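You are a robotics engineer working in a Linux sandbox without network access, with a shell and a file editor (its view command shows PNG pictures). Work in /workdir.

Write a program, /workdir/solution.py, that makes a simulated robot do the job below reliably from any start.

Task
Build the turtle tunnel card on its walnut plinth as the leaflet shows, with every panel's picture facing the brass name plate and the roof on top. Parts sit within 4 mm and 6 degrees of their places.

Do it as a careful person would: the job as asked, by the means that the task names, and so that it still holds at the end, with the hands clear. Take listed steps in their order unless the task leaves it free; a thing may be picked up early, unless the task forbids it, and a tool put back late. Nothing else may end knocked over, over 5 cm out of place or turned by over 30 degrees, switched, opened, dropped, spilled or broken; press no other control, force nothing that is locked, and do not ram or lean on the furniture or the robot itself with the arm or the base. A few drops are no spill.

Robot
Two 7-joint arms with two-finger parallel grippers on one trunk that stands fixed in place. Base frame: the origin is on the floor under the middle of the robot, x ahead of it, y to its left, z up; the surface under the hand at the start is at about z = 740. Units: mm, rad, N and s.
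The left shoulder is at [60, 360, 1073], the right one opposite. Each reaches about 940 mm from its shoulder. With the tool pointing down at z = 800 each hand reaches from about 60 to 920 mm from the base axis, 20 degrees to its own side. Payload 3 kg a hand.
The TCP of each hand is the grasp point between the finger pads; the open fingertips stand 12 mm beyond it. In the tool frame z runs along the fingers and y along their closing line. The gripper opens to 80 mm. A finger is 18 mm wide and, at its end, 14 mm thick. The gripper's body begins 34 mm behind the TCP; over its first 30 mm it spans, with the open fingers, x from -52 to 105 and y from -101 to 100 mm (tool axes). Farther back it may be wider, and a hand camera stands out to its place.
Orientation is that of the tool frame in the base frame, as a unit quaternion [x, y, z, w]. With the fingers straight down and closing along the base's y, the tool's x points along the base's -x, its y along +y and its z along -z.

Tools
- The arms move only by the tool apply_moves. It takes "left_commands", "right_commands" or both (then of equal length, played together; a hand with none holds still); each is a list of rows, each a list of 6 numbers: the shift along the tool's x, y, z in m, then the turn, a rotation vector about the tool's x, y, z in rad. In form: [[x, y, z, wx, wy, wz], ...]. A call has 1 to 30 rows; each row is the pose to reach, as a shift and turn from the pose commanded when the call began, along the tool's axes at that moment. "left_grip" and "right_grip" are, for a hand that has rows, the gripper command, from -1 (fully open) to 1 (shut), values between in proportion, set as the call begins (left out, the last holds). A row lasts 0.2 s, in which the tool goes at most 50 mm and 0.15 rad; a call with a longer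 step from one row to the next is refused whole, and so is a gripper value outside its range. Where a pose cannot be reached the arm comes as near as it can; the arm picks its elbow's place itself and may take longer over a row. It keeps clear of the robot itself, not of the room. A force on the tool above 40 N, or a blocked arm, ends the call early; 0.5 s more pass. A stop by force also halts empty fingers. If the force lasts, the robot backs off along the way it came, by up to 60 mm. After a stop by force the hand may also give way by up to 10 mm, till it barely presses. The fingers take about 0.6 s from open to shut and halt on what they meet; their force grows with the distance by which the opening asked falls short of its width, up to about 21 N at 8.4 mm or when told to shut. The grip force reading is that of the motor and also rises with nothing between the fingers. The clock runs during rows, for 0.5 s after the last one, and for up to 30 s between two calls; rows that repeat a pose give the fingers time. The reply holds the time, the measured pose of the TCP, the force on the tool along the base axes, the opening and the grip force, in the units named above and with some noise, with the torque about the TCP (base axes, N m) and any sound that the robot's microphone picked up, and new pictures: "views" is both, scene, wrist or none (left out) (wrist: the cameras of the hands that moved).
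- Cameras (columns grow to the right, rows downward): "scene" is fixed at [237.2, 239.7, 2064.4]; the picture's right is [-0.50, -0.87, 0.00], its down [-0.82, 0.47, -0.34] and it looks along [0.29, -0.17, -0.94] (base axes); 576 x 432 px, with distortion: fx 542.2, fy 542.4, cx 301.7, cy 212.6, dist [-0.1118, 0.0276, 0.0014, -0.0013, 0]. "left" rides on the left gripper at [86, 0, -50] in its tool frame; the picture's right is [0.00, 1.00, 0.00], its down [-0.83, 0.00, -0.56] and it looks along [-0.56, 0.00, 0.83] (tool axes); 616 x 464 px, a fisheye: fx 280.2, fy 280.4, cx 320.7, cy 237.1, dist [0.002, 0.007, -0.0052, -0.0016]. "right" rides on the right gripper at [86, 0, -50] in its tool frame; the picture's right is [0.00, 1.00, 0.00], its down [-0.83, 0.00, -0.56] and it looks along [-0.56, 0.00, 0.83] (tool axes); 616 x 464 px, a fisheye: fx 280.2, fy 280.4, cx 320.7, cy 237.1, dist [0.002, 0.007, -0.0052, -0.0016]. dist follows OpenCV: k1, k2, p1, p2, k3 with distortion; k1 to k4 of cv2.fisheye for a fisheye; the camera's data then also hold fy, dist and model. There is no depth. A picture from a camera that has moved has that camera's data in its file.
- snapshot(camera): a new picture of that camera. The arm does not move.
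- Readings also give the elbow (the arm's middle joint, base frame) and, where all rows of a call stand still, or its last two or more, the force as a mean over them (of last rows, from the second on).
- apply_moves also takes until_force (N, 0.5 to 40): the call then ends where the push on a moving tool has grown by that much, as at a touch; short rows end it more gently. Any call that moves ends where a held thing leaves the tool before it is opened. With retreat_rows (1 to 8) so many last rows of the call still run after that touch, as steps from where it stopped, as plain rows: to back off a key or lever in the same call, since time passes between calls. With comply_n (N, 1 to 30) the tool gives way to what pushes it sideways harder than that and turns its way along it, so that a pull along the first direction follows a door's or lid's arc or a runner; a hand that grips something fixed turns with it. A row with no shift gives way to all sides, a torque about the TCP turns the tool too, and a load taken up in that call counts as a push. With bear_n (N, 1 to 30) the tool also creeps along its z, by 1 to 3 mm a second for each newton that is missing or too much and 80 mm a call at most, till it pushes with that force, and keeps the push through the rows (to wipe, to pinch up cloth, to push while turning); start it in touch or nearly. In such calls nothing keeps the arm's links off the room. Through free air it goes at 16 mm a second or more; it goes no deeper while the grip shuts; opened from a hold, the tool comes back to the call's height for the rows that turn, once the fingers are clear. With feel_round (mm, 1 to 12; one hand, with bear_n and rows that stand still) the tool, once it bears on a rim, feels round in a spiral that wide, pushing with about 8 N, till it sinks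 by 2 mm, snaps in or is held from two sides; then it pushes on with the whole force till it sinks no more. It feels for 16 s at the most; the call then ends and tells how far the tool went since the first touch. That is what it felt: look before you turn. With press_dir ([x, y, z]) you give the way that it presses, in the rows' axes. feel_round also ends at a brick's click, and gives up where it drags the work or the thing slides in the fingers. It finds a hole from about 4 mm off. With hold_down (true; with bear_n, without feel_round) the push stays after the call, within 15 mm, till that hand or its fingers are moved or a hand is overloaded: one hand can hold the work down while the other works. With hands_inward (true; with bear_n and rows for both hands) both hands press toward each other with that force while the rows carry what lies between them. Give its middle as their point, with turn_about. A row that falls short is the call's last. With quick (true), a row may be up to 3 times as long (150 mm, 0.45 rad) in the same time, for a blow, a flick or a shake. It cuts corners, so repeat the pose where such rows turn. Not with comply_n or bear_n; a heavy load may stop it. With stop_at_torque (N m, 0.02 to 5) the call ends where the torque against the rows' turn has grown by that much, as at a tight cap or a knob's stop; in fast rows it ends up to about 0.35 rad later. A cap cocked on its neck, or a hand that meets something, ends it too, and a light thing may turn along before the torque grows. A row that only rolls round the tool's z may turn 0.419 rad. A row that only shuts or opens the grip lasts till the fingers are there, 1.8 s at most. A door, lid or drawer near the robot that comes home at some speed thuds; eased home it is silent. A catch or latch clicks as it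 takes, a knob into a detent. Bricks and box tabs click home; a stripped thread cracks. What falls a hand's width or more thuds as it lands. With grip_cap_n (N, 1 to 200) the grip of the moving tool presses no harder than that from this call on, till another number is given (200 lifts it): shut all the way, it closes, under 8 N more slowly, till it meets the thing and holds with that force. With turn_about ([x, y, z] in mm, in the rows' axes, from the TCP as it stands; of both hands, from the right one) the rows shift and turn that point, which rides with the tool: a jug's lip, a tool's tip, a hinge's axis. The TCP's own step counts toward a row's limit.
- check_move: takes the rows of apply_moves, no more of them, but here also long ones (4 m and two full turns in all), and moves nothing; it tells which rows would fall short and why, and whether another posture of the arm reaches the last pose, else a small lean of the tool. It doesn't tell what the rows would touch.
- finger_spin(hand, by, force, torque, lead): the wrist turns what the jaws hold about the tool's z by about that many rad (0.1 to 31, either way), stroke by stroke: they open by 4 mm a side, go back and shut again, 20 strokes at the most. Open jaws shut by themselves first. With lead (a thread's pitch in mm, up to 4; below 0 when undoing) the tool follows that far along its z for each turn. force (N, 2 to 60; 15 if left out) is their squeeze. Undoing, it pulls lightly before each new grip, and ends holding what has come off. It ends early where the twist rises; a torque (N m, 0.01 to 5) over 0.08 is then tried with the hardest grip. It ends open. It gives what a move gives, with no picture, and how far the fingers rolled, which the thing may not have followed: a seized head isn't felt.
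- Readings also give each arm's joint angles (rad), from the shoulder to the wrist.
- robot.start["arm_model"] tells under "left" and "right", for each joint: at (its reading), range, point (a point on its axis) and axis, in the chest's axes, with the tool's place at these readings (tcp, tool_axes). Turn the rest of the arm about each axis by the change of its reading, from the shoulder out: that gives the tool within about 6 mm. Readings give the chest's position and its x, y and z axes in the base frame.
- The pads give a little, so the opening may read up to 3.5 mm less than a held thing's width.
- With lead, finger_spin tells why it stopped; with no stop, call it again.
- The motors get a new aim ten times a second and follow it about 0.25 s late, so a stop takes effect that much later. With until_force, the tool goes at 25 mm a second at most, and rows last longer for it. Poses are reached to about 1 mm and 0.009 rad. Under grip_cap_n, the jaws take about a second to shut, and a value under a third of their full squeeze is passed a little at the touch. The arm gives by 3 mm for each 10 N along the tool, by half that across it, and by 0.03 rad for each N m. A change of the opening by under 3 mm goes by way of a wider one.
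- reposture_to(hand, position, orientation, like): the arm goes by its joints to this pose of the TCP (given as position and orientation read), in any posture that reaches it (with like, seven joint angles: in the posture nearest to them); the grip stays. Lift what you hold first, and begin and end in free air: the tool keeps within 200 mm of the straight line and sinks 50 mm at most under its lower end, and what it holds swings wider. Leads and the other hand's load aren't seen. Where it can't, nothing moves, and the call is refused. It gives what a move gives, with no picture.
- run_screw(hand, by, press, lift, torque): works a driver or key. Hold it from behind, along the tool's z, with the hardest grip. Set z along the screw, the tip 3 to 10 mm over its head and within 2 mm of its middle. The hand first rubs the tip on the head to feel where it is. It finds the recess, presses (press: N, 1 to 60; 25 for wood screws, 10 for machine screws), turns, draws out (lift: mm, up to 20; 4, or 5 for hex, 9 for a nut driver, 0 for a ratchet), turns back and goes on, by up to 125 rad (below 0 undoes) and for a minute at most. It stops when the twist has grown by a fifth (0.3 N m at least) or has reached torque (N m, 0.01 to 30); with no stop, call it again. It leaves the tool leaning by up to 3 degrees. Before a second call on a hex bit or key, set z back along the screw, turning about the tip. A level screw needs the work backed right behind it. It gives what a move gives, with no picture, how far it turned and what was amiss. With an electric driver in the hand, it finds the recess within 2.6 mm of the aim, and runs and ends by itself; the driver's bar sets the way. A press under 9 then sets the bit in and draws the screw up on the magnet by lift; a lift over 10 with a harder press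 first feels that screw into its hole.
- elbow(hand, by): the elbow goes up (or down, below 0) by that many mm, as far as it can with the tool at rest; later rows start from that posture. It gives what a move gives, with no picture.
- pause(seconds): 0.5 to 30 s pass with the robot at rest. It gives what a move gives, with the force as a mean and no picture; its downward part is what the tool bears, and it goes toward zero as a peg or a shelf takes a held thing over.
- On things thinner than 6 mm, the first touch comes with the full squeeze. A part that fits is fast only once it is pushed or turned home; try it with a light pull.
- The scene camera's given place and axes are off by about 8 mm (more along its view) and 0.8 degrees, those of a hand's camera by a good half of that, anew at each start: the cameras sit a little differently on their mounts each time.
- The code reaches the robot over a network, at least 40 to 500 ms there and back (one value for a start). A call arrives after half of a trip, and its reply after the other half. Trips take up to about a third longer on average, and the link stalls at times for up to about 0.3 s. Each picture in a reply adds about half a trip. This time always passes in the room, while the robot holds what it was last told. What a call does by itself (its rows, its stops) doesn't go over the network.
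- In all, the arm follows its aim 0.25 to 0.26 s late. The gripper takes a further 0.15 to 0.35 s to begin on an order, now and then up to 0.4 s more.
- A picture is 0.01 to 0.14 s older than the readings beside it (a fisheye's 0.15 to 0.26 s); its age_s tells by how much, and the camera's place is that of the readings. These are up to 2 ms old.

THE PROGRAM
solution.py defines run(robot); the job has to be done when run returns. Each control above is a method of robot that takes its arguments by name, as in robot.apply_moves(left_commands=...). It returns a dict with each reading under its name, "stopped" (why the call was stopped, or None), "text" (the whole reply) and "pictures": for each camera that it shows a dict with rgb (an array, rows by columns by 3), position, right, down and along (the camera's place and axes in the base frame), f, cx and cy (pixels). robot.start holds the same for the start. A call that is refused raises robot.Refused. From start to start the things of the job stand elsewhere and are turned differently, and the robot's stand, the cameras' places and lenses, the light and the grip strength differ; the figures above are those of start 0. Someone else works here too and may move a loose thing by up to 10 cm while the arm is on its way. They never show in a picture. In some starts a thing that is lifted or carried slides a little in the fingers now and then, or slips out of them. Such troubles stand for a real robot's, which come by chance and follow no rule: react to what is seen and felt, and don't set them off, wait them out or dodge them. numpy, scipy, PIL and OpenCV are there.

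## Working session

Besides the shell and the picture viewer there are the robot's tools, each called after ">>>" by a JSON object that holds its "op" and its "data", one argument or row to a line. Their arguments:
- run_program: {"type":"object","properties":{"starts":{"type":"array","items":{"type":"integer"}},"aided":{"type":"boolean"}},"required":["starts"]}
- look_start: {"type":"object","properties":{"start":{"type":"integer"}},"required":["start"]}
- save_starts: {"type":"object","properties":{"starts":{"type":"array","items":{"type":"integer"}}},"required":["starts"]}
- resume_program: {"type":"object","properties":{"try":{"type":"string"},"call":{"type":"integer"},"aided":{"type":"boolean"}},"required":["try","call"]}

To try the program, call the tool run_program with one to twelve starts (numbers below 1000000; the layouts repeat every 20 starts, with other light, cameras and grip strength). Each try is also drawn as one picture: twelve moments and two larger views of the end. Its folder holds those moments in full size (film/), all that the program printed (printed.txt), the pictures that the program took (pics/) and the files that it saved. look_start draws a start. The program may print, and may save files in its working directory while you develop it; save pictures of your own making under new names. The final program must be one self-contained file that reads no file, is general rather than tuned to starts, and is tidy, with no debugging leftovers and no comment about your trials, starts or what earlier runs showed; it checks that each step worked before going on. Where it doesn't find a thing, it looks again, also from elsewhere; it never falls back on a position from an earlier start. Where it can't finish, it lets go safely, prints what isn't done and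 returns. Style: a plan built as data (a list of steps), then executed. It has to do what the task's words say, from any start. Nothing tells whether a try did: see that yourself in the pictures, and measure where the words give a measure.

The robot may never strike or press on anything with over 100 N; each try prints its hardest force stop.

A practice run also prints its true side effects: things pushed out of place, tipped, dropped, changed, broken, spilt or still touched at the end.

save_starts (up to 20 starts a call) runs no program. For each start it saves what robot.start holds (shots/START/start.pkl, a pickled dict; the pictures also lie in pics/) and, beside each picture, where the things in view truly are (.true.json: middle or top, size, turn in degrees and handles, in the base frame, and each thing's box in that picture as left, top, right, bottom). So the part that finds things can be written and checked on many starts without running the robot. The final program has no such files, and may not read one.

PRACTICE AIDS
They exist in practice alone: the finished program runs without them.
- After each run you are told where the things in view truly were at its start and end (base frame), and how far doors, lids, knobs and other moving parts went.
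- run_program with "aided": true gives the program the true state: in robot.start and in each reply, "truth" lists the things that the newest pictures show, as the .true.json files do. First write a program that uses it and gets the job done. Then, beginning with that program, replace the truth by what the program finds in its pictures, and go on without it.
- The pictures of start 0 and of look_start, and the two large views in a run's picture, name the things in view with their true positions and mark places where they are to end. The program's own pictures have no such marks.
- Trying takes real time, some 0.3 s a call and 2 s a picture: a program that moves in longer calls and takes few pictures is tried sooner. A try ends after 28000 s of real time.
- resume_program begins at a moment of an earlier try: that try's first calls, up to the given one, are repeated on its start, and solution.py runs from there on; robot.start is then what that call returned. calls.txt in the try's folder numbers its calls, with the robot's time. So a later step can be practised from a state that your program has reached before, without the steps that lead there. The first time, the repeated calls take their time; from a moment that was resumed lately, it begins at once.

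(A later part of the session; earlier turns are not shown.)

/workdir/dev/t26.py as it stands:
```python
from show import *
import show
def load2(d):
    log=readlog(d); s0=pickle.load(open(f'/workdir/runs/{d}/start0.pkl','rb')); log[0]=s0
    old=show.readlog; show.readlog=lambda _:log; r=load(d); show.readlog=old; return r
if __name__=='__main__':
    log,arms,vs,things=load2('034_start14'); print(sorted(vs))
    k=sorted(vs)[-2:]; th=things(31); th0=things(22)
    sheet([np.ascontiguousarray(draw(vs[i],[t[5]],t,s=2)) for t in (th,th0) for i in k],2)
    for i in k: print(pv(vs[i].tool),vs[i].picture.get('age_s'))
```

```bash
cd /workdir; cat dev/g.sh dev/f.sh dev/rec.py dev/inject.py; ls -la runs/066_start12; . dev/g.sh; g 066_start12 600 800
```

```text
g () { . /workdir/dev/f.sh; f $1 $2 $3 400 | grep -v "measure\|NOTE\|on purpose" | grep -v "settle.*moved \[[^]]*\]$" | sed 's/ STOP.*/ STOP/; s/ t=[0-9.]*//; s/ cpu=[0-9]*//; s/ moved \[[^]]*\]//; s/\[(\[.*//; s/ F \[[^]]*\]//' | cut -c1-130; }
f () 
{ 
    awk -v a=$2 -v b=$3 '{n=$0; if (match($0,/\[[0-9]+/)) k=substr($0,RSTART+1,RLENGTH-1)+0; if (k>=a && k<=b) print}' runs/$1/trace.txt | grep -v "settle card\|^[a-zA-Z].*: " | sed 's/  */ /g' | cut -c1-${4:-190}
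}


# ---- development recorder
import pickle as _pk, time as _tm, os as _os, warnings as _wn
_wn.simplefilter('ignore')
_B=[None]; _R=[None]; _BU=[None]
def _pv(T): return np.r_[T[:3,3],Rotation.from_matrix(T[:3,:3]).as_euler('xyz',degrees=True)]
def _nm(t): return getattr(t,'name','card')
def _rel(t):
    if t.pose is None: return None
    p=_B[0].plinth
    return _pv(t.pose if t is p or p.pose is None or _nm(t)=='card' else inverse(p.pose)@t.pose)
class _Rec:
    def __init__(s,robot):
        s._r=robot; s.start=robot.start; s.Refused=robot.Refused; s._f=open('log.pkl','wb'); _pk.dump(('start',{},robot.start),s._f); s.last=robot.start; s.n=0; s.t=0
    def __getattr__(s,name):
        def call(**kw):
            try: r=getattr(s._r,name)(**kw)
            except s.Refused as e:
                print(f'   [{s.n}] TROUBLE refused',name,kw.get('hand'),str(e)[:200]); raise
            s.n+=1
            b=_B[0]
            r['_state']=dict(things={t.name:t.pose for t in b.things},hands=[(h.mount_error,h.camera_offset,h.aim) for h in b.hands],built=len(b.built),homes={t.name:t.home for t in b.things}) if b else None
            _pk.dump((name,kw,r),s._f); s._f.flush(); s.last=r; s.t=r.get('t',s.t)
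            sd='left' if 'left_commands' in kw or kw.get('hand')=='left' else 'right'
            if 'until_force' in kw or 'bear_n' in kw or (r.get('stopped')) or kw.get(sd+'_grip')==1:
                print(f'   [{s.n} t={s.t}] {sd} at',np.array(r[sd+'_position']),'F',np.array(r[sd+'_contact_force']),'w',r[sd+'_gripper_width'],'STOP '+r['stopped'][:90] if r.get('stopped') else '')
            for l in r.get('text','').split('\n'):
                if any(w in l for w in ('sound','heard','thud','click','out of reach','would meet')): print(f'   [{s.n}] NOTE:',l[:200])
            return r
        return call
def _truth(t):
    w=_nm(t).split()[-1 if 'wall' in _nm(t) else 0]
    return [(x['centre'],x['yaw'],x['tilt']) for x in _R[0].last.get('truth',[]) if w in x['name']]
_settle=settle
def settle(thing,guesses,loose,views,things,*a,**k):
    b=_settle(thing,guesses,loose,views,things,*a,**k)
    print(f'   [{_R[0].n}] settle {_nm(thing)[:10]:10s}',_rel(thing),f'sup {b:.2f} col {colour_match(thing,views,things):.2f}','moved',np.array(gap(guesses[0],thing.pose)),*(('c',thing.centre,_truth(thing)) if loose[2]>=5 and loose[0]<=5 else ()))
    return b
_meas=Bench.measure; _sup=support; _sups=[]
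def support(*a):
    v=_sup(*a); _sups.append(v); return v
def _m(s,part,guesses,loose,views):
    p0=guesses[0]; _sups.clear(); b=_meas(s,part,guesses,loose,views)
    best=max(zip(_sups[0::2],_sups[1::2]))
    print(f'   [{_R[0].n}] measure {part.name[:10]:10s}',_rel(part),f'sup {min(best):.2f}','moved',np.array(gap(p0,part.pose)),f'col {colour_match(part,views,s.things):.2f}','plinth',_pv(s.plinth.pose)[[0,1,5]]); return b
Bench.measure=_m
_binit=Bench.__init__
def _init(s,*a):
    _binit(s,*a); _B[0]=s; s.plinth.name='plinth'
    for st,p in s.parts.items(): p.name=st.name
Bench.__init__=_init
_take=Builder.take
def _t(s,hand,part,grip):
    print(f'== {part.name} [{_R[0].n} t={_R[0].t} cpu={_tm.process_time():.0f}]',hand.side,_pv(grip.pose),grip.play); return _take(s,hand,part,grip)
Builder.take=_t
_tinit=Trouble.__init__
def _ti(s,*a): print(f'   [{_R[0].n}] TROUBLE',*a); Exception.__init__(s,*a)
Trouble.__init__=_ti
_run=run
def run(robot):
    np.set_printoptions(suppress=True,linewidth=170,precision=2)
    _R[0]=_Rec(robot)
    import sys,io
    out=sys.stdout; f=open('trace.txt','w'); sys.stdout=f
    try: _run(_R[0])
    except Exception as e:
        import traceback; print(traceback.format_exc()); print('Stopped CRASH',repr(e)[:100])
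    finally:
        sys.stdout=out; f.close()
        for l in open('trace.txt'):
            if ('TROUBLE' in l and 'on purpose' not in l) or l.startswith('Stopped') or l.startswith('SAY'): print(l.strip()[:170 if l.startswith('SAY') else 90])


# ---- development: drop parts on purpose to practise recovery
_carry=Builder.carry; _done=set(); _rng=[None]; _which=[None]
def _drop_carry(s,pose):
    part=s.load.part; hand=s.load.hand
    if _rng[0] is None:
        _rng[0]=np.random.default_rng(int(abs(s.arms.robot.start['left_position'][0]*10))+SEED)
        _which[0]=WHICH(_rng[0])
    if part.name in _done or not any(w in part.name for w in _which[0]): return _carry(s,pose)
    _done.add(part.name)
    end=s.load.tool_for(pose); high=max(end[2,3],hand.aim[2,3],level(LOOK_HEIGHT))
    a,b=at_height(hand.aim,high),at_height(end,high); u=_rng[0].uniform(*RANGE)
    way=[between(hand.aim,a,1+u)] if u<0 else [a,between(a,b,u)]
    s.arms.move(hand,way); s.arms.grip(hand,hand.opening+6); s.arms.grip(hand,0); s.arms.look(hand)
    print(f'SAY drop {part.name[:5]} u={u:.2f} [{_R[0].n}]',_truth(part))
    raise Trouble('dropped on purpose')
Builder.carry=_drop_carry
_co=Builder.carry_out
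def _go_on(s,step):
    try: _co(s,step)
    except Trouble:
        if step.kind is WALL: raise
Builder.carry_out=_go_on
TRIES=3
total 1492
drwxr-xr-x   2 agent agent    4096 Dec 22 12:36 .
drwxr-xr-x 122 agent agent    4096 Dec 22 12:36 ..
-rw-r--r--   1 agent agent   19358 Jan  1  1970 calls.txt
-rw-r--r--   1 agent agent 1383811 Jan  1  1970 film.png
-rw-r--r--   1 agent agent    1179 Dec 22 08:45 printed.txt
-rw-r--r--   1 agent agent   78306 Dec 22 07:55 solution.py
-rw-r--r--   1 agent agent   26325 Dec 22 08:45 trace.txt
 [617] settle cream wind [-80.62 227.74 -27.76 79.62 89.35 169.54] sup 0.87 col 0.59 c [556.82 298.9 746.01] 
== cream window panel [617] left [-4. 22.95 10. 90. 0. 90.65] 8
 [625] settle cream wind [ -80.31 307.91 -27.53 -108.09 89.31 161.88] sup 0.59 col 0.39 c [557.05 299.07 746. ] 
 [625] TROUBLE the part is not where it was
== cream window panel [646] left [ 0. 0. 77. 180. 0. 90.] 32
 [653] left at [684.4 31.2 827.8] w 33.8 
 [654] left at [685.6 31.1 828.5] w 1.8 
 [661] TROUBLE the part or the card is not as it should be
 [667] left at [685.9 31. 831.9] w 1.8 STOP
 [674] TROUBLE the cream window panel could not be placed
== roof [674] right [ 0. 0. 20.5 180. 0. 90. ] 26
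 [682] settle roof [-152.37 -280.59 -23.92 -5.69 1.89 107.88] sup 0.93 col 0.78 c [ 483.41 -249.52 752.74] 
 [684] right at [ 481.3 -249.3 769.9] w 39.2 
 [685] right at [ 481.4 -249.3 769.9] w 13.4 
 [689] TROUBLE the part or the card is not as it should be
 [695] right at [ 481.2 -249.6 770.2] w 13.4 STOP
== roof [717] right [ 0. 0. 20.5 180. 0. 90. ] 26
 [725] settle roof [ -19.13 -219.16 -24.31 -5.73 1.91 130.46] sup 0.91 col 0.78 c [ 483.32 -249.36 752.34] 
 [727] right at [ 481.5 -249. 770. ] w 39.4 
 [728] right at [ 481.5 -249. 770. ] w 13.4 
 [732] TROUBLE the part or the card is not as it should be
 [738] right at [ 481.8 -248.9 769.9] w 13.4 STOP
== roof [757] right [ 0. 0. 20.5 180. 0. 90. ] 26
 [765] settle roof [ -18.74 -218.09 -24.62 -5.76 1.9 130.23] sup 0.91 col 0.81 c [ 483.59 -248.73 752.04] 
 [767] right at [ 481.4 -248.6 769.7] w 39.3 
 [768] right at [ 481.4 -248.6 769.7] w 13.5 
 [770] right at [ 494.1 -222.4 911.5] w 0.0 STOP
== roof [791] right [ 0. 0. 20.5 180. 0. 90. ] 26
 [799] settle roof [ -22.5 -217.59 -24.83 -5.71 1.82 129.85] sup 0.92 col 0.82 c [ 480.81 -247.24 751.83] 
```

>>> {"op": "run_program", "data": {
  "starts": [103,104,105]
}}

```text
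start 103: the program ran to its end; ended at 432 s after 254 calls; force stops 0; side effects: none; picture: runs/067_start103/film.png
truly, at the start (base frame, mm): grooved side wall middle [722.0, 254.0, 805.0], turned -90.0 degrees; grooved side wall middle [722.0, 6.0, 805.0], turned 90.0 degrees; cream window panel middle [769.0, -102.0, 791.0], turned -90.0 degrees; pink coral panel middle [590.0, 362.0, 791.0], turned -90.0 degrees; green turtle panel middle [770.0, 362.0, 791.0], turned -90.0 degrees; teal wave panel middle [700.0, -102.0, 791.0], turned -90.0 degrees; blue bubble panel middle [680.0, 362.0, 791.0], turned -90.0 degrees; walnut roof middle [541.0, -117.0, 763.0], turned -4.0 degrees
truly, at the end (base frame, mm): grooved side wall middle [688.0, 187.0, 813.0], turned -90.0 degrees; grooved side wall middle [689.0, 74.0, 813.0], turned 90.0 degrees; cream window panel middle [653.0, 129.0, 815.0], turned -90.0 degrees; pink coral panel middle [671.0, 130.0, 815.0], turned -90.0 degrees; green turtle panel middle [688.0, 130.0, 815.0], turned -90.0 degrees; teal wave panel middle [706.0, 131.0, 815.0], turned -90.0 degrees; walnut roof middle [688.0, 130.0, 870.0], turned -90.0 degrees

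start 104: the program ran to its end; ended at 564 s after 291 calls; force stops 0; side effects: none; picture: runs/067_start104/film.png
truly, at the start (base frame, mm): grooved side wall middle [672.0, 154.0, 805.0], turned -90.0 degrees; grooved side wall middle [672.0, -94.0, 805.0], turned 90.0 degrees; cream window panel middle [719.0, -202.0, 791.0], turned -90.0 degrees; pink coral panel middle [540.0, 262.0, 791.0], turned -90.0 degrees; green turtle panel middle [720.0, 262.0, 791.0], turned -90.0 degrees; teal wave panel middle [650.0, -202.0, 791.0], turned -90.0 degrees; blue bubble panel middle [630.0, 262.0, 791.0], turned -90.0 degrees; walnut roof middle [500.0, -156.0, 764.0], turned -75.0 degrees; walnut plinth middle [629.0, 30.0, 763.0], turned -90.0 degrees; tunnel card board middle [627.0, 30.0, 752.0], turned -90.0 degrees; tunnel card leaflet middle [892.0, 30.0, 873.0], turned -90.0 degrees
truly, at the end (base frame, mm): grooved side wall middle [637.0, 86.0, 813.0], turned -90.0 degrees; grooved side wall middle [637.0, -26.0, 813.0], turned 90.0 degrees; cream window panel middle [601.0, 31.0, 815.0], turned -90.0 degrees; pink coral panel middle [619.0, 30.0, 815.0], turned -90.0 degrees; green turtle panel middle [637.0, 30.0, 815.0], turned -90.0 degrees; teal wave panel middle [655.0, 30.0, 815.0], turned -90.0 degrees; walnut roof middle [637.0, 30.0, 870.0], turned -90.0 degrees
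roof: the fingers did not get hold of the part.

start 105: the program ran to its end; ended at 421 s after 257 calls; force stops 0; side effects: none; picture: runs/067_start105/film.png
truly, at the start (base frame, mm): grooved side wall middle [672.0, 154.0, 805.0], turned -90.0 degrees; grooved side wall middle [672.0, -94.0, 805.0], turned 90.0 degrees; cream window panel middle [720.0, -202.0, 791.0], turned -90.0 degrees; pink coral panel middle [539.0, 262.0, 791.0], turned -90.0 degrees; green turtle panel middle [720.0, 262.0, 791.0], turned -90.0 degrees; teal wave panel middle [650.0, -202.0, 791.0], turned -90.0 degrees; blue bubble panel middle [630.0, 262.0, 791.0], turned -90.0 degrees; walnut roof middle [475.0, -139.0, 761.0], turned 95.0 degrees; walnut plinth middle [629.0, 30.0, 763.0], turned -90.0 degrees; tunnel card board middle [627.0, 30.0, 752.0], turned -90.0 degrees; tunnel card leaflet middle [892.0, 30.0, 873.0], turned -90.0 degrees
truly, at the end (base frame, mm): grooved side wall middle [637.0, 87.0, 813.0], turned -90.0 degrees; grooved side wall middle [637.0, -26.0, 813.0], turned 90.0 degrees; cream window panel middle [601.0, 30.0, 815.0], turned -90.0 degrees; pink coral panel middle [619.0, 30.0, 815.0], turned -90.0 degrees; green turtle panel middle [638.0, 31.0, 815.0], turned -90.0 degrees; teal wave panel middle [655.0, 30.0, 815.0], turned -90.0 degrees; walnut roof middle [637.0, 30.0, 870.0], turned 90.0 degrees
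```

```bash
cd /workdir; . dev/f.sh; f 066_start12 625 740 220; cat runs/066_start12/printed.txt; sed -n 640,720p runs/066_start12/calls.txt | tr '\n' ';'
```

```text
 [625] settle cream wind [ -80.31 307.91 -27.53 -108.09 89.31 161.88] sup 0.59 col 0.39 moved [0.27 0.11] c [557.05 299.07 746. ] [([649.0, -153.0, 767.0], -85.0, 90)]
 [625] TROUBLE the part is not where it was
 [637] measure cream wind [-35.28 -0.08 0.97 0.32 0.31 -0.33] sup 0.67 moved [0.22 0.53] col 0.18 plinth [636.48 30.85 -0.08]
 [646] settle cream wind [ 51.55 1.68 -23. 0.02 -2.49 -1.07] sup 1.00 col 0.37 moved [1.43 2.71]
== cream window panel [646 t=1349.5 cpu=505] left [ 0. 0. 77. 180. 0. 90.] 32
 [651] settle cream wind [ 52.12 0.26 -22.97 0.02 -2.49 -0.97] sup 0.81 col 0.32 moved [1.54 0.1 ]
 [653 t=1367.0] left at [684.4 31.2 827.8] F [-0.4 1.2 -0.2] w 33.8 
 [654 t=1368.7] left at [685.6 31.1 828.5] F [-0.3 -2. 2.6] w 1.8 
 [658] NOTE: heard: thud
 [661] measure cream wind [-35.8 1.66 112.52 0.19 0.25 -0.11] sup 0.19 moved [2.19 0.31] col 0.09 plinth [636.48 30.85 -0.08]
 [661] TROUBLE the part or the card is not as it should be
 [667 t=1397.7] left at [685.9 31. 831.9] F [ 0.2 -0.4 1.5] w 1.8 STOP stopped in row 12 (left hand): the force on the tool changed by as much as was asked; the 
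 [674] TROUBLE the cream window panel could not be placed
== roof [674 t=1409.5 cpu=515] right [ 0. 0. 20.5 180. 0. 90. ] 26
 [682] settle roof [-152.37 -280.59 -23.92 -5.69 1.89 107.88] sup 0.93 col 0.78 moved [1.51 0.45] c [ 483.41 -249.52 752.74] [([482.0, -250.0, 762.0], 18.0, 6)]
 [684 t=1425.0] right at [ 481.3 -249.3 769.9] F [ 0. -0.7 -0.1] w 39.2 
 [685 t=1426.7] right at [ 481.4 -249.3 769.9] F [0.1 0.3 0.3] w 13.4 
 [689] measure roof [ -0.78 1.05 114.65 -0.38 -0.25 179.89] sup 0.16 moved [1.68 0.34] col 0.73 plinth [636.48 30.85 -0.08]
 [689] TROUBLE the part or the card is not as it should be
 [695 t=1448.6] right at [ 481.2 -249.6 770.2] F [-0.2 -0.6 0.6] w 13.4 STOP stopped in row 12 (right hand): the force on the tool changed by as much as was asked; the
 [708] measure roof [ 0.04 -0.51 81.19 0.59 0.7 0.6 ] sup 0.14 moved [0.95 1.09] col 0.18 plinth [585.96 -54.62 -22.73]
 [717] settle roof [ -19.17 -219.2 -24.51 -5.89 1.93 130.41] sup 0.89 col 0.82 moved [4.22 6.38]
== roof [717 t=1481.9 cpu=527] right [ 0. 0. 20.5 180. 0. 90. ] 26
 [725] settle roof [ -19.13 -219.16 -24.31 -5.73 1.91 130.46] sup 0.91 col 0.78 moved [0.2 0.17] c [ 483.32 -249.36 752.34] [([482.0, -250.0, 762.0], 18.0, 6)]
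 [727 t=1506.1] right at [ 481.5 -249. 770. ] F [-0.5 0.6 -0.5] w 39.4 
 [728 t=1507.7] right at [ 481.5 -249. 770. ] F [ 0.5 -0.5 1. ] w 13.4 
 [732] measure roof [ -0.58 0.28 115.81 -0.13 -0.11 179.85] sup 0.58 moved [1.05 0.32] col 0.70 plinth [585.96 -54.62 -22.73]
 [732] TROUBLE the part or the card is not as it should be
 [738 t=1528.4] right at [ 481.8 -248.9 769.9] F [0.3 0.1 0.5] w 13.4 STOP stopped in row 13 (right hand): the force on the tool changed by as much as was asked; the
SAY drop blue  u=0.46 [108] [([622.0, 214.0, 764.0], -116.0, 100)]
SAY drop teal  u=0.36 [239] [([608.0, -123.0, 760.0], -89.0, 102)]
[292] TROUBLE a move was stopped: stopped in row 7 (right hand): the arm was blocked (fore
[336] TROUBLE a move was stopped: stopped in row 9 (right hand): the held thing left the t
[373] TROUBLE the fingers did not get hold of the part
[379] TROUBLE the teal wave panel could not be placed
[392] TROUBLE a move was stopped: stopped in row 6 (left hand): the held thing left the to
[484] TROUBLE a move was stopped: stopped in row 4 (left hand): the held thing left the to
SAY drop cream u=0.25 [554] [([649.0, -153.0, 767.0], -85.0, 90)]
[594] TROUBLE the part is not where it was
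[625] TROUBLE the part is not where it was
[661] TROUBLE the part or the card is not as it should be
[674] TROUBLE the cream window panel could not be placed
[689] TROUBLE the part or the card is not as it should be
[732] TROUBLE the part or the card is not as it should be
[770] TROUBLE a move was stopped: stopped in row 8 (right hand): the held thing left the t
[804] TROUBLE the fingers did not get hold of the part
[810] TROUBLE the roof could not be placed
640 1342.8 s snapshot;641 1345.2 s reposture_to;642 1345.2 s snapshot;643 1347.3 s reposture_to;644 1347.4 s snapshot;645 1349.5 s reposture_to;646 1349.6 s snapshot;647 1357.3 s reposture_to;648 1357.4 s snapshot;649 1359.6 s reposture_to;650 1361.6 s apply_moves;651 1361.6 s snapshot;652 1364.0 s apply_moves;653 1367.0 s apply_moves;654 1368.7 s apply_moves;655 1370.5 s apply_moves;656 1373.1 s apply_moves;657 1374.3 s apply_moves;658 1375.8 s reposture_to;659 1377.4 s reposture_to;660 1377.5 s snapshot;661 1377.6 s snapshot;662 1387.7 s reposture_to;663 1389.3 s reposture_to;664 1391.0 s apply_moves;665 1392.3 s reposture_to;666 1394.6 s apply_moves;667 1397.7 s apply_moves;668 1398.8 s apply_moves;669 1400.6 s apply_moves;670 1403.5 s apply_moves;671 1405.2 s reposture_to;672 1406.6 s reposture_to;673 1408.3 s apply_moves;674 1409.5 s apply_moves;675 1411.2 s reposture_to;676 1411.2 s snapshot;677 1412.5 s apply_moves;678 1414.0 s reposture_to;679 1416.4 s reposture_to;680 1417.6 s reposture_to;681 1419.2 s apply_moves;682 1419.3 s snapshot;683 1422.0 s apply_moves;684 1425.0 s apply_moves;685 1426.7 s apply_moves;686 1428.5 s apply_moves;687 1432.7 s apply_moves;688 1432.8 s snapshot;689 1432.9 s snapshot;690 1435.9 s reposture_to;691 1437.4 s reposture_to;692 1440.2 s apply_moves;693 1442.7 s reposture_to;694 1445.5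 s apply_moves;695 1448.6 s apply_moves;696 1449.8 s apply_moves;697 1451.5 s apply_moves;698 1454.1 s apply_moves;699 1455.4 s reposture_to;700 1456.6 s apply_moves;701 1458.3 s apply_moves;702 1459.7 s reposture_to;703 1461.0 s reposture_to;704 1461.1 s snapshot;705 1462.5 s reposture_to;706 1464.0 s reposture_to;707 1466.6 s reposture_to;708 1466.6 s snapshot;709 1472.5 s reposture_to;710 1474.3 s reposture_to;711 1474.3 s snapshot;712 1477.5 s reposture_to;713 1477.5 s snapshot;714 1479.6 s reposture_to;715 1479.7 s snapshot;716 1481.9 s reposture_to;717 1481.9 s snapshot;718 1492.7 s reposture_to;719 1492.7 s snapshot;720 1493.9 s apply_moves;
```

View /workdir/runs/066_start12/film.png

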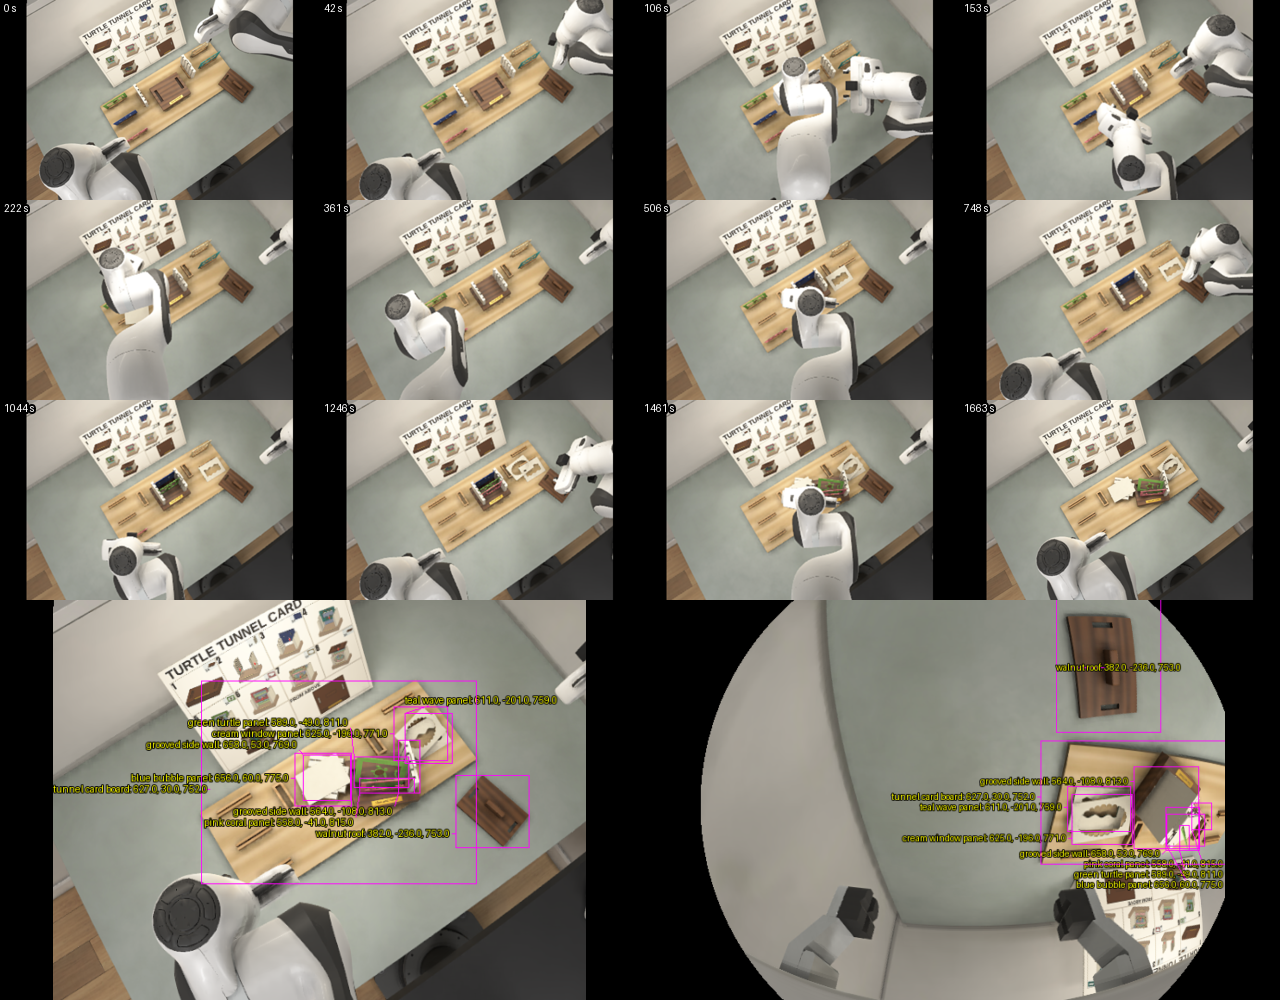

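```bash
cd /workdir; for d in runs/0[3-6]*; do f=$d/trace.txt; [ -f $f ] || f=$d/printed.txt; awk -v d=$(basename $d) '/^== /{p=$2" "$3; n++} /TROUBLE.*(held thing left|has left)/{s=s" | "p} /did not get hold/{s=s" | nohold:"p} /not where it was/{s=s" | gone:"p} END{if(n>=4) print d, "takes", n, s}' $f; done; ls runs/*/log.pkl 2>/dev/null | wc -l; ls -la runs/*/log.pkl | awk '{print $5, $9}' | tail -30; du -sh runs shots; ls shots | head -30
```

```text
036_start16 takes 14  | nohold:cream window | nohold:cream window
036_start18 takes 12 
037_start27 takes 9  | green turtle
057_start10 takes 12  | nohold:pink coral | nohold:pink coral | nohold:pink coral | nohold:pink coral
057_start11 takes 12  | green turtle | nohold:cream window | nohold:cream window | cream window
057_start9 takes 10 
060_start12 takes 13  | nohold:blue bubble | nohold:blue bubble | nohold:blue bubble | nohold:blue bubble | nohold:green turtle | nohold:green turtle | pink coral | cream window
060_start13 takes 14  | nohold:teal wave | nohold:teal wave | nohold:teal wave | nohold:teal wave | nohold:pink coral | nohold:pink coral | nohold:pink coral | nohold:pink coral | gone:cream window | gone:cream window | gone:cream window | gone:cream window
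060_start14 takes 13  | green turtle | nohold:cream window | nohold:cream window | nohold:cream window | nohold:cream window
060_start15 takes 14  | nohold:blue bubble | nohold:blue bubble | nohold:green turtle | nohold:green turtle | nohold:green turtle | nohold:green turtle | nohold:cream window | nohold:cream window | nohold:cream window | nohold:cream window
066_start12 takes 19  | teal wave | nohold:teal wave | nohold:teal wave | green turtle | pink coral | gone:cream window | gone:cream window | gone:cream window | gone:cream window | roof [757 | nohold:roof [791 | nohold:roof [791
066_start13 takes 13  | nohold:teal wave | nohold:teal wave
066_start14 takes 12 
066_start15 takes 14  | nohold:cream window | nohold:cream window | nohold:cream window | nohold:cream window
51
2626046 runs/028_start14/log.pkl
8848882 runs/029_start14/log.pkl
6137582 runs/030_start14/log.pkl
6118434 runs/031_start14/log.pkl
4366467 runs/032_start14/log.pkl
7945088 runs/033_start14/log.pkl
7945104 runs/034_start14/log.pkl
14210609 runs/035_start14/log.pkl
4414699 runs/038_start28/log.pkl
12301 runs/039_start28/log.pkl
8858400 runs/040_start16/log.pkl
8742249 runs/041_start16/log.pkl
9660569 runs/042_start16/log.pkl
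9661018 runs/043_start16/log.pkl
8742318 runs/044_start16/log.pkl
8791009 runs/045_start16/log.pkl
9696674 runs/046_start16/log.pkl
6211629 runs/047_start16/log.pkl
16741282 runs/048_start16/log.pkl
2662816 runs/051_start16/log.pkl
3550670 runs/052_start16/log.pkl
11418832 runs/053_start4/log.pkl
11405927 runs/054_start4/log.pkl
13416182 runs/055_start4/log.pkl
15914608 runs/056_start4/log.pkl
7891951 runs/058_start9/log.pkl
15090557 runs/059_start11/log.pkl
21504845 runs/061_start13/log.pkl
2686185 runs/062_start13/log.pkl
21524065 runs/063_start13/log.pkl
900M	runs
67M	shots
0
1
10
11
12
13
14
15
16
17
18
19
2
3
4
5
6
7
8
9
```

```bash
cd /workdir; for s in 13 14 15; do echo == $s; cat runs/066_start$s/printed.txt; done; cat dev/mx.sh dev/x41.py dev/resume.py; nproc; free -g
```

```text
== 13
SAY drop blue  u=0.67 [104] [([659.0, 224.0, 885.0], -91.0, 30)]
[214] TROUBLE no grip gets at the part
[313] TROUBLE no grip gets at the part
[411] TROUBLE no grip gets at the part
[414] TROUBLE the blue bubble panel could not be placed
SAY drop teal  u=0.51 [430] [([584.0, -57.0, 752.0], -6.0, 90)]
[464] TROUBLE the fingers did not get hold of the part
SAY drop green u=0.43 [548] [([639.0, 262.0, 766.0], -90.0, 90)]
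SAY drop pink  u=0.13 [637] [([517.0, 332.0, 758.0], -91.0, 110)]
SAY drop cream u=0.45 [721] [([727.0, -90.0, 764.0], 180.0, 90)]
== 14
SAY drop blue  u=0.72 [111] [([710.0, 62.0, 892.0], -91.0, 23)]
[171] TROUBLE no finger gets at the part
[194] TROUBLE no finger gets at the part
[217] TROUBLE no finger gets at the part
[221] TROUBLE the blue bubble panel could not be placed
SAY drop teal  u=0.39 [236] [([698.0, -173.0, 802.0], -88.0, 14)]
SAY drop green u=0.72 [322] [([664.0, 133.0, 762.0], 111.0, 100)]
SAY drop pink  u=0.54 [417] [([585.0, 94.0, 764.0], -92.0, 110)]
SAY drop cream u=0.50 [505] [([647.0, -192.0, 766.0], -10.0, 74)]
== 15
SAY drop blue  u=0.12 [107] [([691.0, 133.0, 758.0], -90.0, 99)]
SAY drop teal  u=0.14 [241] [([753.0, -270.0, 791.0], -90.0, 0)]
SAY drop green u=0.46 [308] [([713.0, 92.0, 762.0], -133.0, 97)]
SAY drop pink  u=0.44 [405] [([629.0, 60.0, 752.0], -94.0, 90)]
SAY drop cream u=0.73 [493] [([647.0, -230.0, 752.0], 33.0, 90)]
[527] TROUBLE the fingers did not get hold of the part
[568] TROUBLE the left hand cannot reach far enough
[606] TROUBLE the fingers did not get hold of the part
[611] TROUBLE the cream window panel could not be placed
cd /workdir; { cat src/*.py dev/rec.py dev/resume.py dev/$1; echo "RUN,CALL='$2',$3"; } > solution.py; python -c "import solution"
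def lay(B,step,x,y,lean=-20,z=4):
    b=B.bench; arms=B.arms; part=b.parts[step]; B.pick_up(step); hand=B.load.hand
    b.park(arms.other(hand)) if y*hand.sign>0 else b.go(arms.other(hand),shift(350,-hand.sign*420,1100)@DOWN); arms.move(hand,[at_height(hand.aim,level(210))])
    pose=b.plinth.pose@shift(x,y,z-23)@turn('y',lean); B.carry(pose); arms.grip(hand,30); B.load=None
    arms.move(hand,[at_height(hand.aim,level(140))]); arms.grip(hand,80)
    part.pose=b.plinth.pose@shift(x,y,-22)@turn('y',90*np.sign(lean)); return hand
def refind(B,hand,step):
    b=B.bench; part=b.parts[step]; spot=part.centre
    views=[b.look_from(hand,spot,sw,t,220) for sw,t in ((0,0),(90,0))]
    if settle(part,[part.pose],ANYHOW,views,b.things)<.85:
        part.pose=None; assert b.find_part(step,views,spot); b.find_top(step,views)
def _run(robot):
    B=restore(robot,RUN,CALL); b=B.bench; arms=B.arms; step=PLAN[5]; part=b.parts[step]
    b.built[:]=PLAN[:2]; b.park_both()
    hand=lay(B,step,-25,-200); b.park(hand); hand=arms.other(hand)
    for cap,force,lean in ((4,3,0),(7,3,0),(2,3,0),(12,3,0),(200,3,0),(4,3,20),(200,3,20)):
        refind(B,hand,step); bar=step.bars[1]
        g=next(g for g in bar.grips(part.pose,0) if abs(np.degrees(np.arccos(-g.tool(part.pose)[2,2]))-lean)<4 and B.can_take(hand,part,Grip(g.pose,g.width,g.play,g.way,14),part.pose))
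        b.go(hand,g.tool(part.pose,20)); arms.grip(hand,25); arms.feel(hand,g.tool(part.pose),force,2); z=hand.tool[2,3]; f=hand.force[2]
        arms.play(hand,[hand.aim]*10,0,grip_cap_n=cap); w=hand.opening; down=hand.aim
        arms.move(hand,[shift(z=25)@down],pace=5); w2=hand.opening; arms.look(hand); t=tr('pink')
        arms.play(hand,[hand.aim]*6,0,grip_cap_n=200); w3=hand.opening
        print('SAY',cap,lean,_rel(part)[:3].round(),'z',z,f,'w',w,w2,w3,t and (t['centre'],t['tilt']))
        arms.move(hand,[shift(z=2)@down],pace=5); arms.grip(hand,25); arms.move(hand,[shift(z=30)@down]); arms.grip(hand,80)


# ---- development: restore a builder from a recorded try
def _readlog(d):
    out=[]; f=open(f'/workdir/runs/{d}/log.pkl','rb')
    while True:
        try: out.append(_pk.load(f))
        except EOFError: return out
def restore(robot,d,call):
    log=_readlog(d); now=robot.start
    p=f'/workdir/runs/{d}/start0.pkl'
    robot.start=_pk.load(open(p,'rb'))[2] if _os.path.exists(p) else log[0][2]; _pk.dump(('start0',{},robot.start),open('start0.pkl','wb'))
    builder=Builder(robot); b=builder.bench; st=log[call][2]['_state']
    for t in b.things: t.pose=st['things'][t.name]
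    for step,t in b.parts.items():
        t.slack=step.kind.slack; t.home=st['homes'][t.name] if 'homes' in st else next((r['_state']['things'][t.name] for n,k,r in log[33:] if r['_state']['things'][t.name] is not None),None)
    b.built[:]=PLAN[:st['built']]
    first=next(r['_state']['things'] for n,k,r in log[1:] if r['_state'] and r['_state']['things']['cream window panel'] is not None)
    b.holders[:]=[Thing(x.kind.holder,(),first[x.name]) for x in PLAN[:7]]
    last=robot.pause(seconds=0.5)
    for h,x in zip(b.hands,st['hands']):
        h.mount_error,h.camera_offset=x[:2]; h.read(last); h.aim=h.tool; h.aim_doubt=4
    return builder
def tr(name):
    for t in _R[0].last.get('truth',[]):
        if name in t['name']: return t
def say(builder,hand,name,tag=''):
    h=hand; print('SAY',tag,'tool',_pv(h.tool),'F',h.force,'w',h.opening)
def peek(builder,hand,name,tag=''):
    builder.arms.look(hand); t=tr(name)
    print('SAY',tag,f'[{_R[0].n}]',t and (t['centre'],t['yaw'],t['tilt'],t['foot_top_z']))
2
               total        used        free      shared  buff/cache   available
Mem:               3           0           3           0           0           3
Swap:              0           0           0
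```

```bash
cd /workdir; cat dev/t50.py dev/common.py dev/ed.py dev/sh2.py; ls runs/067_start104 runs/067_start104/pics | head -120 | tr '\n' ' '
```

```text
from t46 import *
ims=[]
for d,c,k in [(a.split(':')[0],*map(int,a.split(':')[1:])) for a in sys.argv[1:]]:
    B,b,vs,log=bench2(d,c); step=PLAN[k]; part=b.parts[step]
    S=3; y,z=np.meshgrid(np.arange(62*S,-62*S,-1)/S,np.arange(86*S,-6*S,-1)/S)
    P=transform(part.pose,np.c_[0*y.ravel(),y.ravel(),z.ravel()])
    ks=[i for i in sorted(vs) if c-24<i<=c]
    def sc(i):
        v=vs[i]; r=transform(inverse(part.pose),v.camera[:3,3])-(0,0,40)
        return v.sees(P[::97],[]).mean()*abs(r[0])**2/np.linalg.norm(r)**3
    i=max(ks,key=sc); v=vs[i]; fit({part:IN_PLACE},[v],b.things,NARROW)
    P=transform(part.pose,np.c_[0*y.ravel(),y.ravel(),z.ravel()])
    px=v.project(P).reshape(*y.shape,2).astype(np.float32)
    im=cv2.remap(v.picture['rgb'],px,None,cv2.INTER_CUBIC).copy()
    for a in range(-60,61,20):
        for e in range(0,81,10): cv2.circle(im,(int((62-a)*S),int((86-e)*S)),2,(0,0,255),-1)
        cv2.putText(im,str(a),(int((62-a)*S)-10,14),0,.45,(0,0,0),1)
    for e in range(0,81,10): cv2.putText(im,str(e),(0,int((86-e)*S)+14),0,.45,(0,0,0),1)
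    ims.append(im)
sheet(ims,min(3,len(ims)))
import sys,pickle,glob
src=''.join(open(f).read() for f in sorted(glob.glob('/workdir/src/*.py')))
exec(compile(src,'/workdir/dev/_all.py','exec'),globals()); open('/workdir/dev/_all.py','w').write(src)
np.set_printoptions(suppress=True,linewidth=170,precision=2)
def draw(view,things,allthings=None,s=2,crop=None):
    im=cv2.resize(view.picture['rgb'],None,fx=s,fy=s,interpolation=cv2.INTER_CUBIC)
    for t in things:
        if t.pose is None: continue
        sm=view.edge_samples(t,allthings or things)
        if not len(sm): continue
        f,o,n=view.find_edges(t.pose,sm,2)
        for u,g in zip(view.project(transform(t.pose,sm[:,:3])),f&(abs(o)<1)):
            cv2.circle(im,tuple(np.round(((u+.5)*s-.5)*8).astype(int)),9,(0,255,0) if g else (255,0,0),-1,cv2.LINE_AA,3)
    if crop: im=im[crop[1]*s:crop[3]*s,crop[0]*s:crop[2]*s]
    return im[::-1,::-1] if view.hand else im
def sheet(ims,cols,out='/tmp/m.png'):
    ims=list(ims); h=max(i.shape[0] for i in ims); w=max(i.shape[1] for i in ims)
    ims=[np.pad(i,((0,h-i.shape[0]),(0,w-i.shape[1]),(0,0))) for i in ims]
    while len(ims)%cols: ims.append(ims[0]*0)
    cv2.imwrite(out,np.vstack([np.hstack(ims[i:i+cols]) for i in range(0,len(ims),cols)])[:,:,::-1])
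def pv(T): v=to_vector(T); return np.r_[v[:3],Rotation.from_matrix(T[:3,:3]).as_euler('xyz',degrees=True)]
def readlog(d):
    out=[]; f=open(f'/workdir/runs/{d}/log.pkl','rb')
    while True:
        try: out.append(pickle.load(f))
        except EOFError: return out
class Fake:
    def __init__(s,start): s.start=start
def logviews(d):
    log=readlog(d); arms=Arms(Fake(log[0][2])); vs=[]
    for i,(n,kw,r) in enumerate(log[1:],1):
        if 'left_position' in r:
            for h in arms.hands: h.read(r)
        if n=='snapshot':
            h={'left':arms.hands[0],'right':arms.hands[1]}.get(kw['camera'])
            v=View(r['pictures'][kw['camera']],h,[(x.tool,[HAND_OUTLINE,*finger_boxes(x.opening)]) for x in arms.hands]); v.tool=h.tool if h else None; v.call=i; v.truth=r.get('truth'); vs.append(v)
    return arms,vs
class T:
    def __init__(s,shape,pose,name=''): s.shape=shape; s.pose=pose; s.name=name
import os; os.chdir('/workdir')
def sub(p,old,new,n=1):
    s=open(p).read(); assert s.count(old)>=1,(p,old); open(p,'w').write(s.replace(old,new) if n==0 else s.replace(old,new,n))
def cut(p,a,b,new):
    s=open(p).read(); i=s.index(a); j=s.index(b,i); open(p,'w').write(s[:i]+new+s[j:])
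A,B,C,D,E,F,G,H=['src/'+x for x in sorted(os.listdir('src')) if x.endswith('.py')]
# sh2.py RUN call... : half-size views with the model drawn
from t26 import *
import os
d=sys.argv[1]
log,arms,vs,things=(load2 if os.path.exists(f'/workdir/runs/{d}/start0.pkl') else load)(d); ims=[]
for a in sys.argv[2:]:
    plain=a.endswith('p'); i=max(k for k in vs if k<=int(a.rstrip('p'))); j=i
    while j in vs: j+=1
    th=things(j); im=np.ascontiguousarray(draw(vs[i],[] if plain else th,th,s=1)); cv2.putText(im,str(i),(5,20),0,.7,(255,255,0),2); ims.append(im)
sheet(ims,min(3,len(ims)))
runs/067_start104: calls.txt film film.png pics printed.txt solution.py  runs/067_start104/pics: 000_left.json 000_left.png 000_right.json 000_right.png 000_scene.json 000_scene.png 003_left.json 003_left.png 004_right.json 004_right.png 008_left.json 008_left.png 011_left.json 011_left.png 014_left.json 014_left.png 017_left.json 017_left.png 020_left.json 020_left.png 022_left.json 022_left.png 027_right.json 027_right.png 030_right.json 030_right.png 033_right.json 033_right.png 036_right.json 036_right.png 039_right.json 039_right.png 041_right.json 041_right.png 045_left.json 045_left.png 053_left.json 053_left.png 061_left.json 061_left.png 063_right.json 063_right.png 065_left.json 065_left.png 066_right.json 066_right.png 077_left.json 077_left.png 078_right.json 078_right.png 081_right.json 081_right.png 089_right.json 089_right.png 096_left.json 096_left.png 098_right.json 098_right.png 100_left.json 100_left.png 101_right.json 101_right.png 111_left.json 111_left.png 112_right.json 112_right.png 116_left.json 116_left.png 123_left.json 123_left.png 131_left.json 131_left.png 132_right.json 132_right.png 134_left.json 134_left.png 135_right.json 135_right.png 144_left.json 144_left.png 145_right.json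 145_right.png 150_right.json 150_right.png 157_right.json 157_right.png 164_left.json 164_left.png 165_right.json 165_right.png 167_left.json 167_left.png 168_right.json 168_right.png 177_left.json 177_left.png 178_right.json 178_right.png 183_left.json 183_left.png 189_left.json 189_left.png 196_left.json 196_left.png 197_right.json 197_right.png 199_left.json 199_left.png 200_right.json 200_right.png 210_left.json 
```

```bash
cd /workdir; ls runs/067_start104/pics | grep png | tail -32 | tr '\n' ' '; ls runs/067_start103/pics | grep png | tail -20 | tr '\n' ' '; python - <<'E'
import cv2,glob,numpy as np
fs=sorted(glob.glob('runs/067_start103/pics/*.png'))[-16:-10]
ims=[cv2.imread(f)[::-1,::-1] for f in fs]; print(fs)
cv2.imwrite('/tmp/m.png',np.vstack([np.hstack(ims[:3]),np.hstack(ims[3:])]))
E
```

```text
213_left.png 216_left.png 223_left.png 224_right.png 226_left.png 227_right.png 236_left.png 237_right.png 241_right.png 248_right.png 254_left.png 255_right.png 258_left.png 259_right.png 267_left.png 268_right.png 271_right.png 274_right.png 289_left.png 293_right.png 295_right.png 297_right.png 300_right.png 302_right.png 304_right.png 310_right.png 317_left.png 318_right.png 320_left.png 321_right.png 329_left.png 331_right.png 221_left.png 222_right.png 231_left.png 232_right.png 236_right.png 243_right.png 250_left.png 251_right.png 253_left.png 254_right.png 263_left.png 264_right.png 266_right.png 269_right.png 276_left.png 277_right.png 279_left.png 280_right.png 288_left.png 289_right.png ['runs/067_start103/pics/236_right.png', 'runs/067_start103/pics/243_right.png', 'runs/067_start103/pics/250_left.png', 'runs/067_start103/pics/251_right.png', 'runs/067_start103/pics/253_left.png', 'runs/067_start103/pics/254_right.png']
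```

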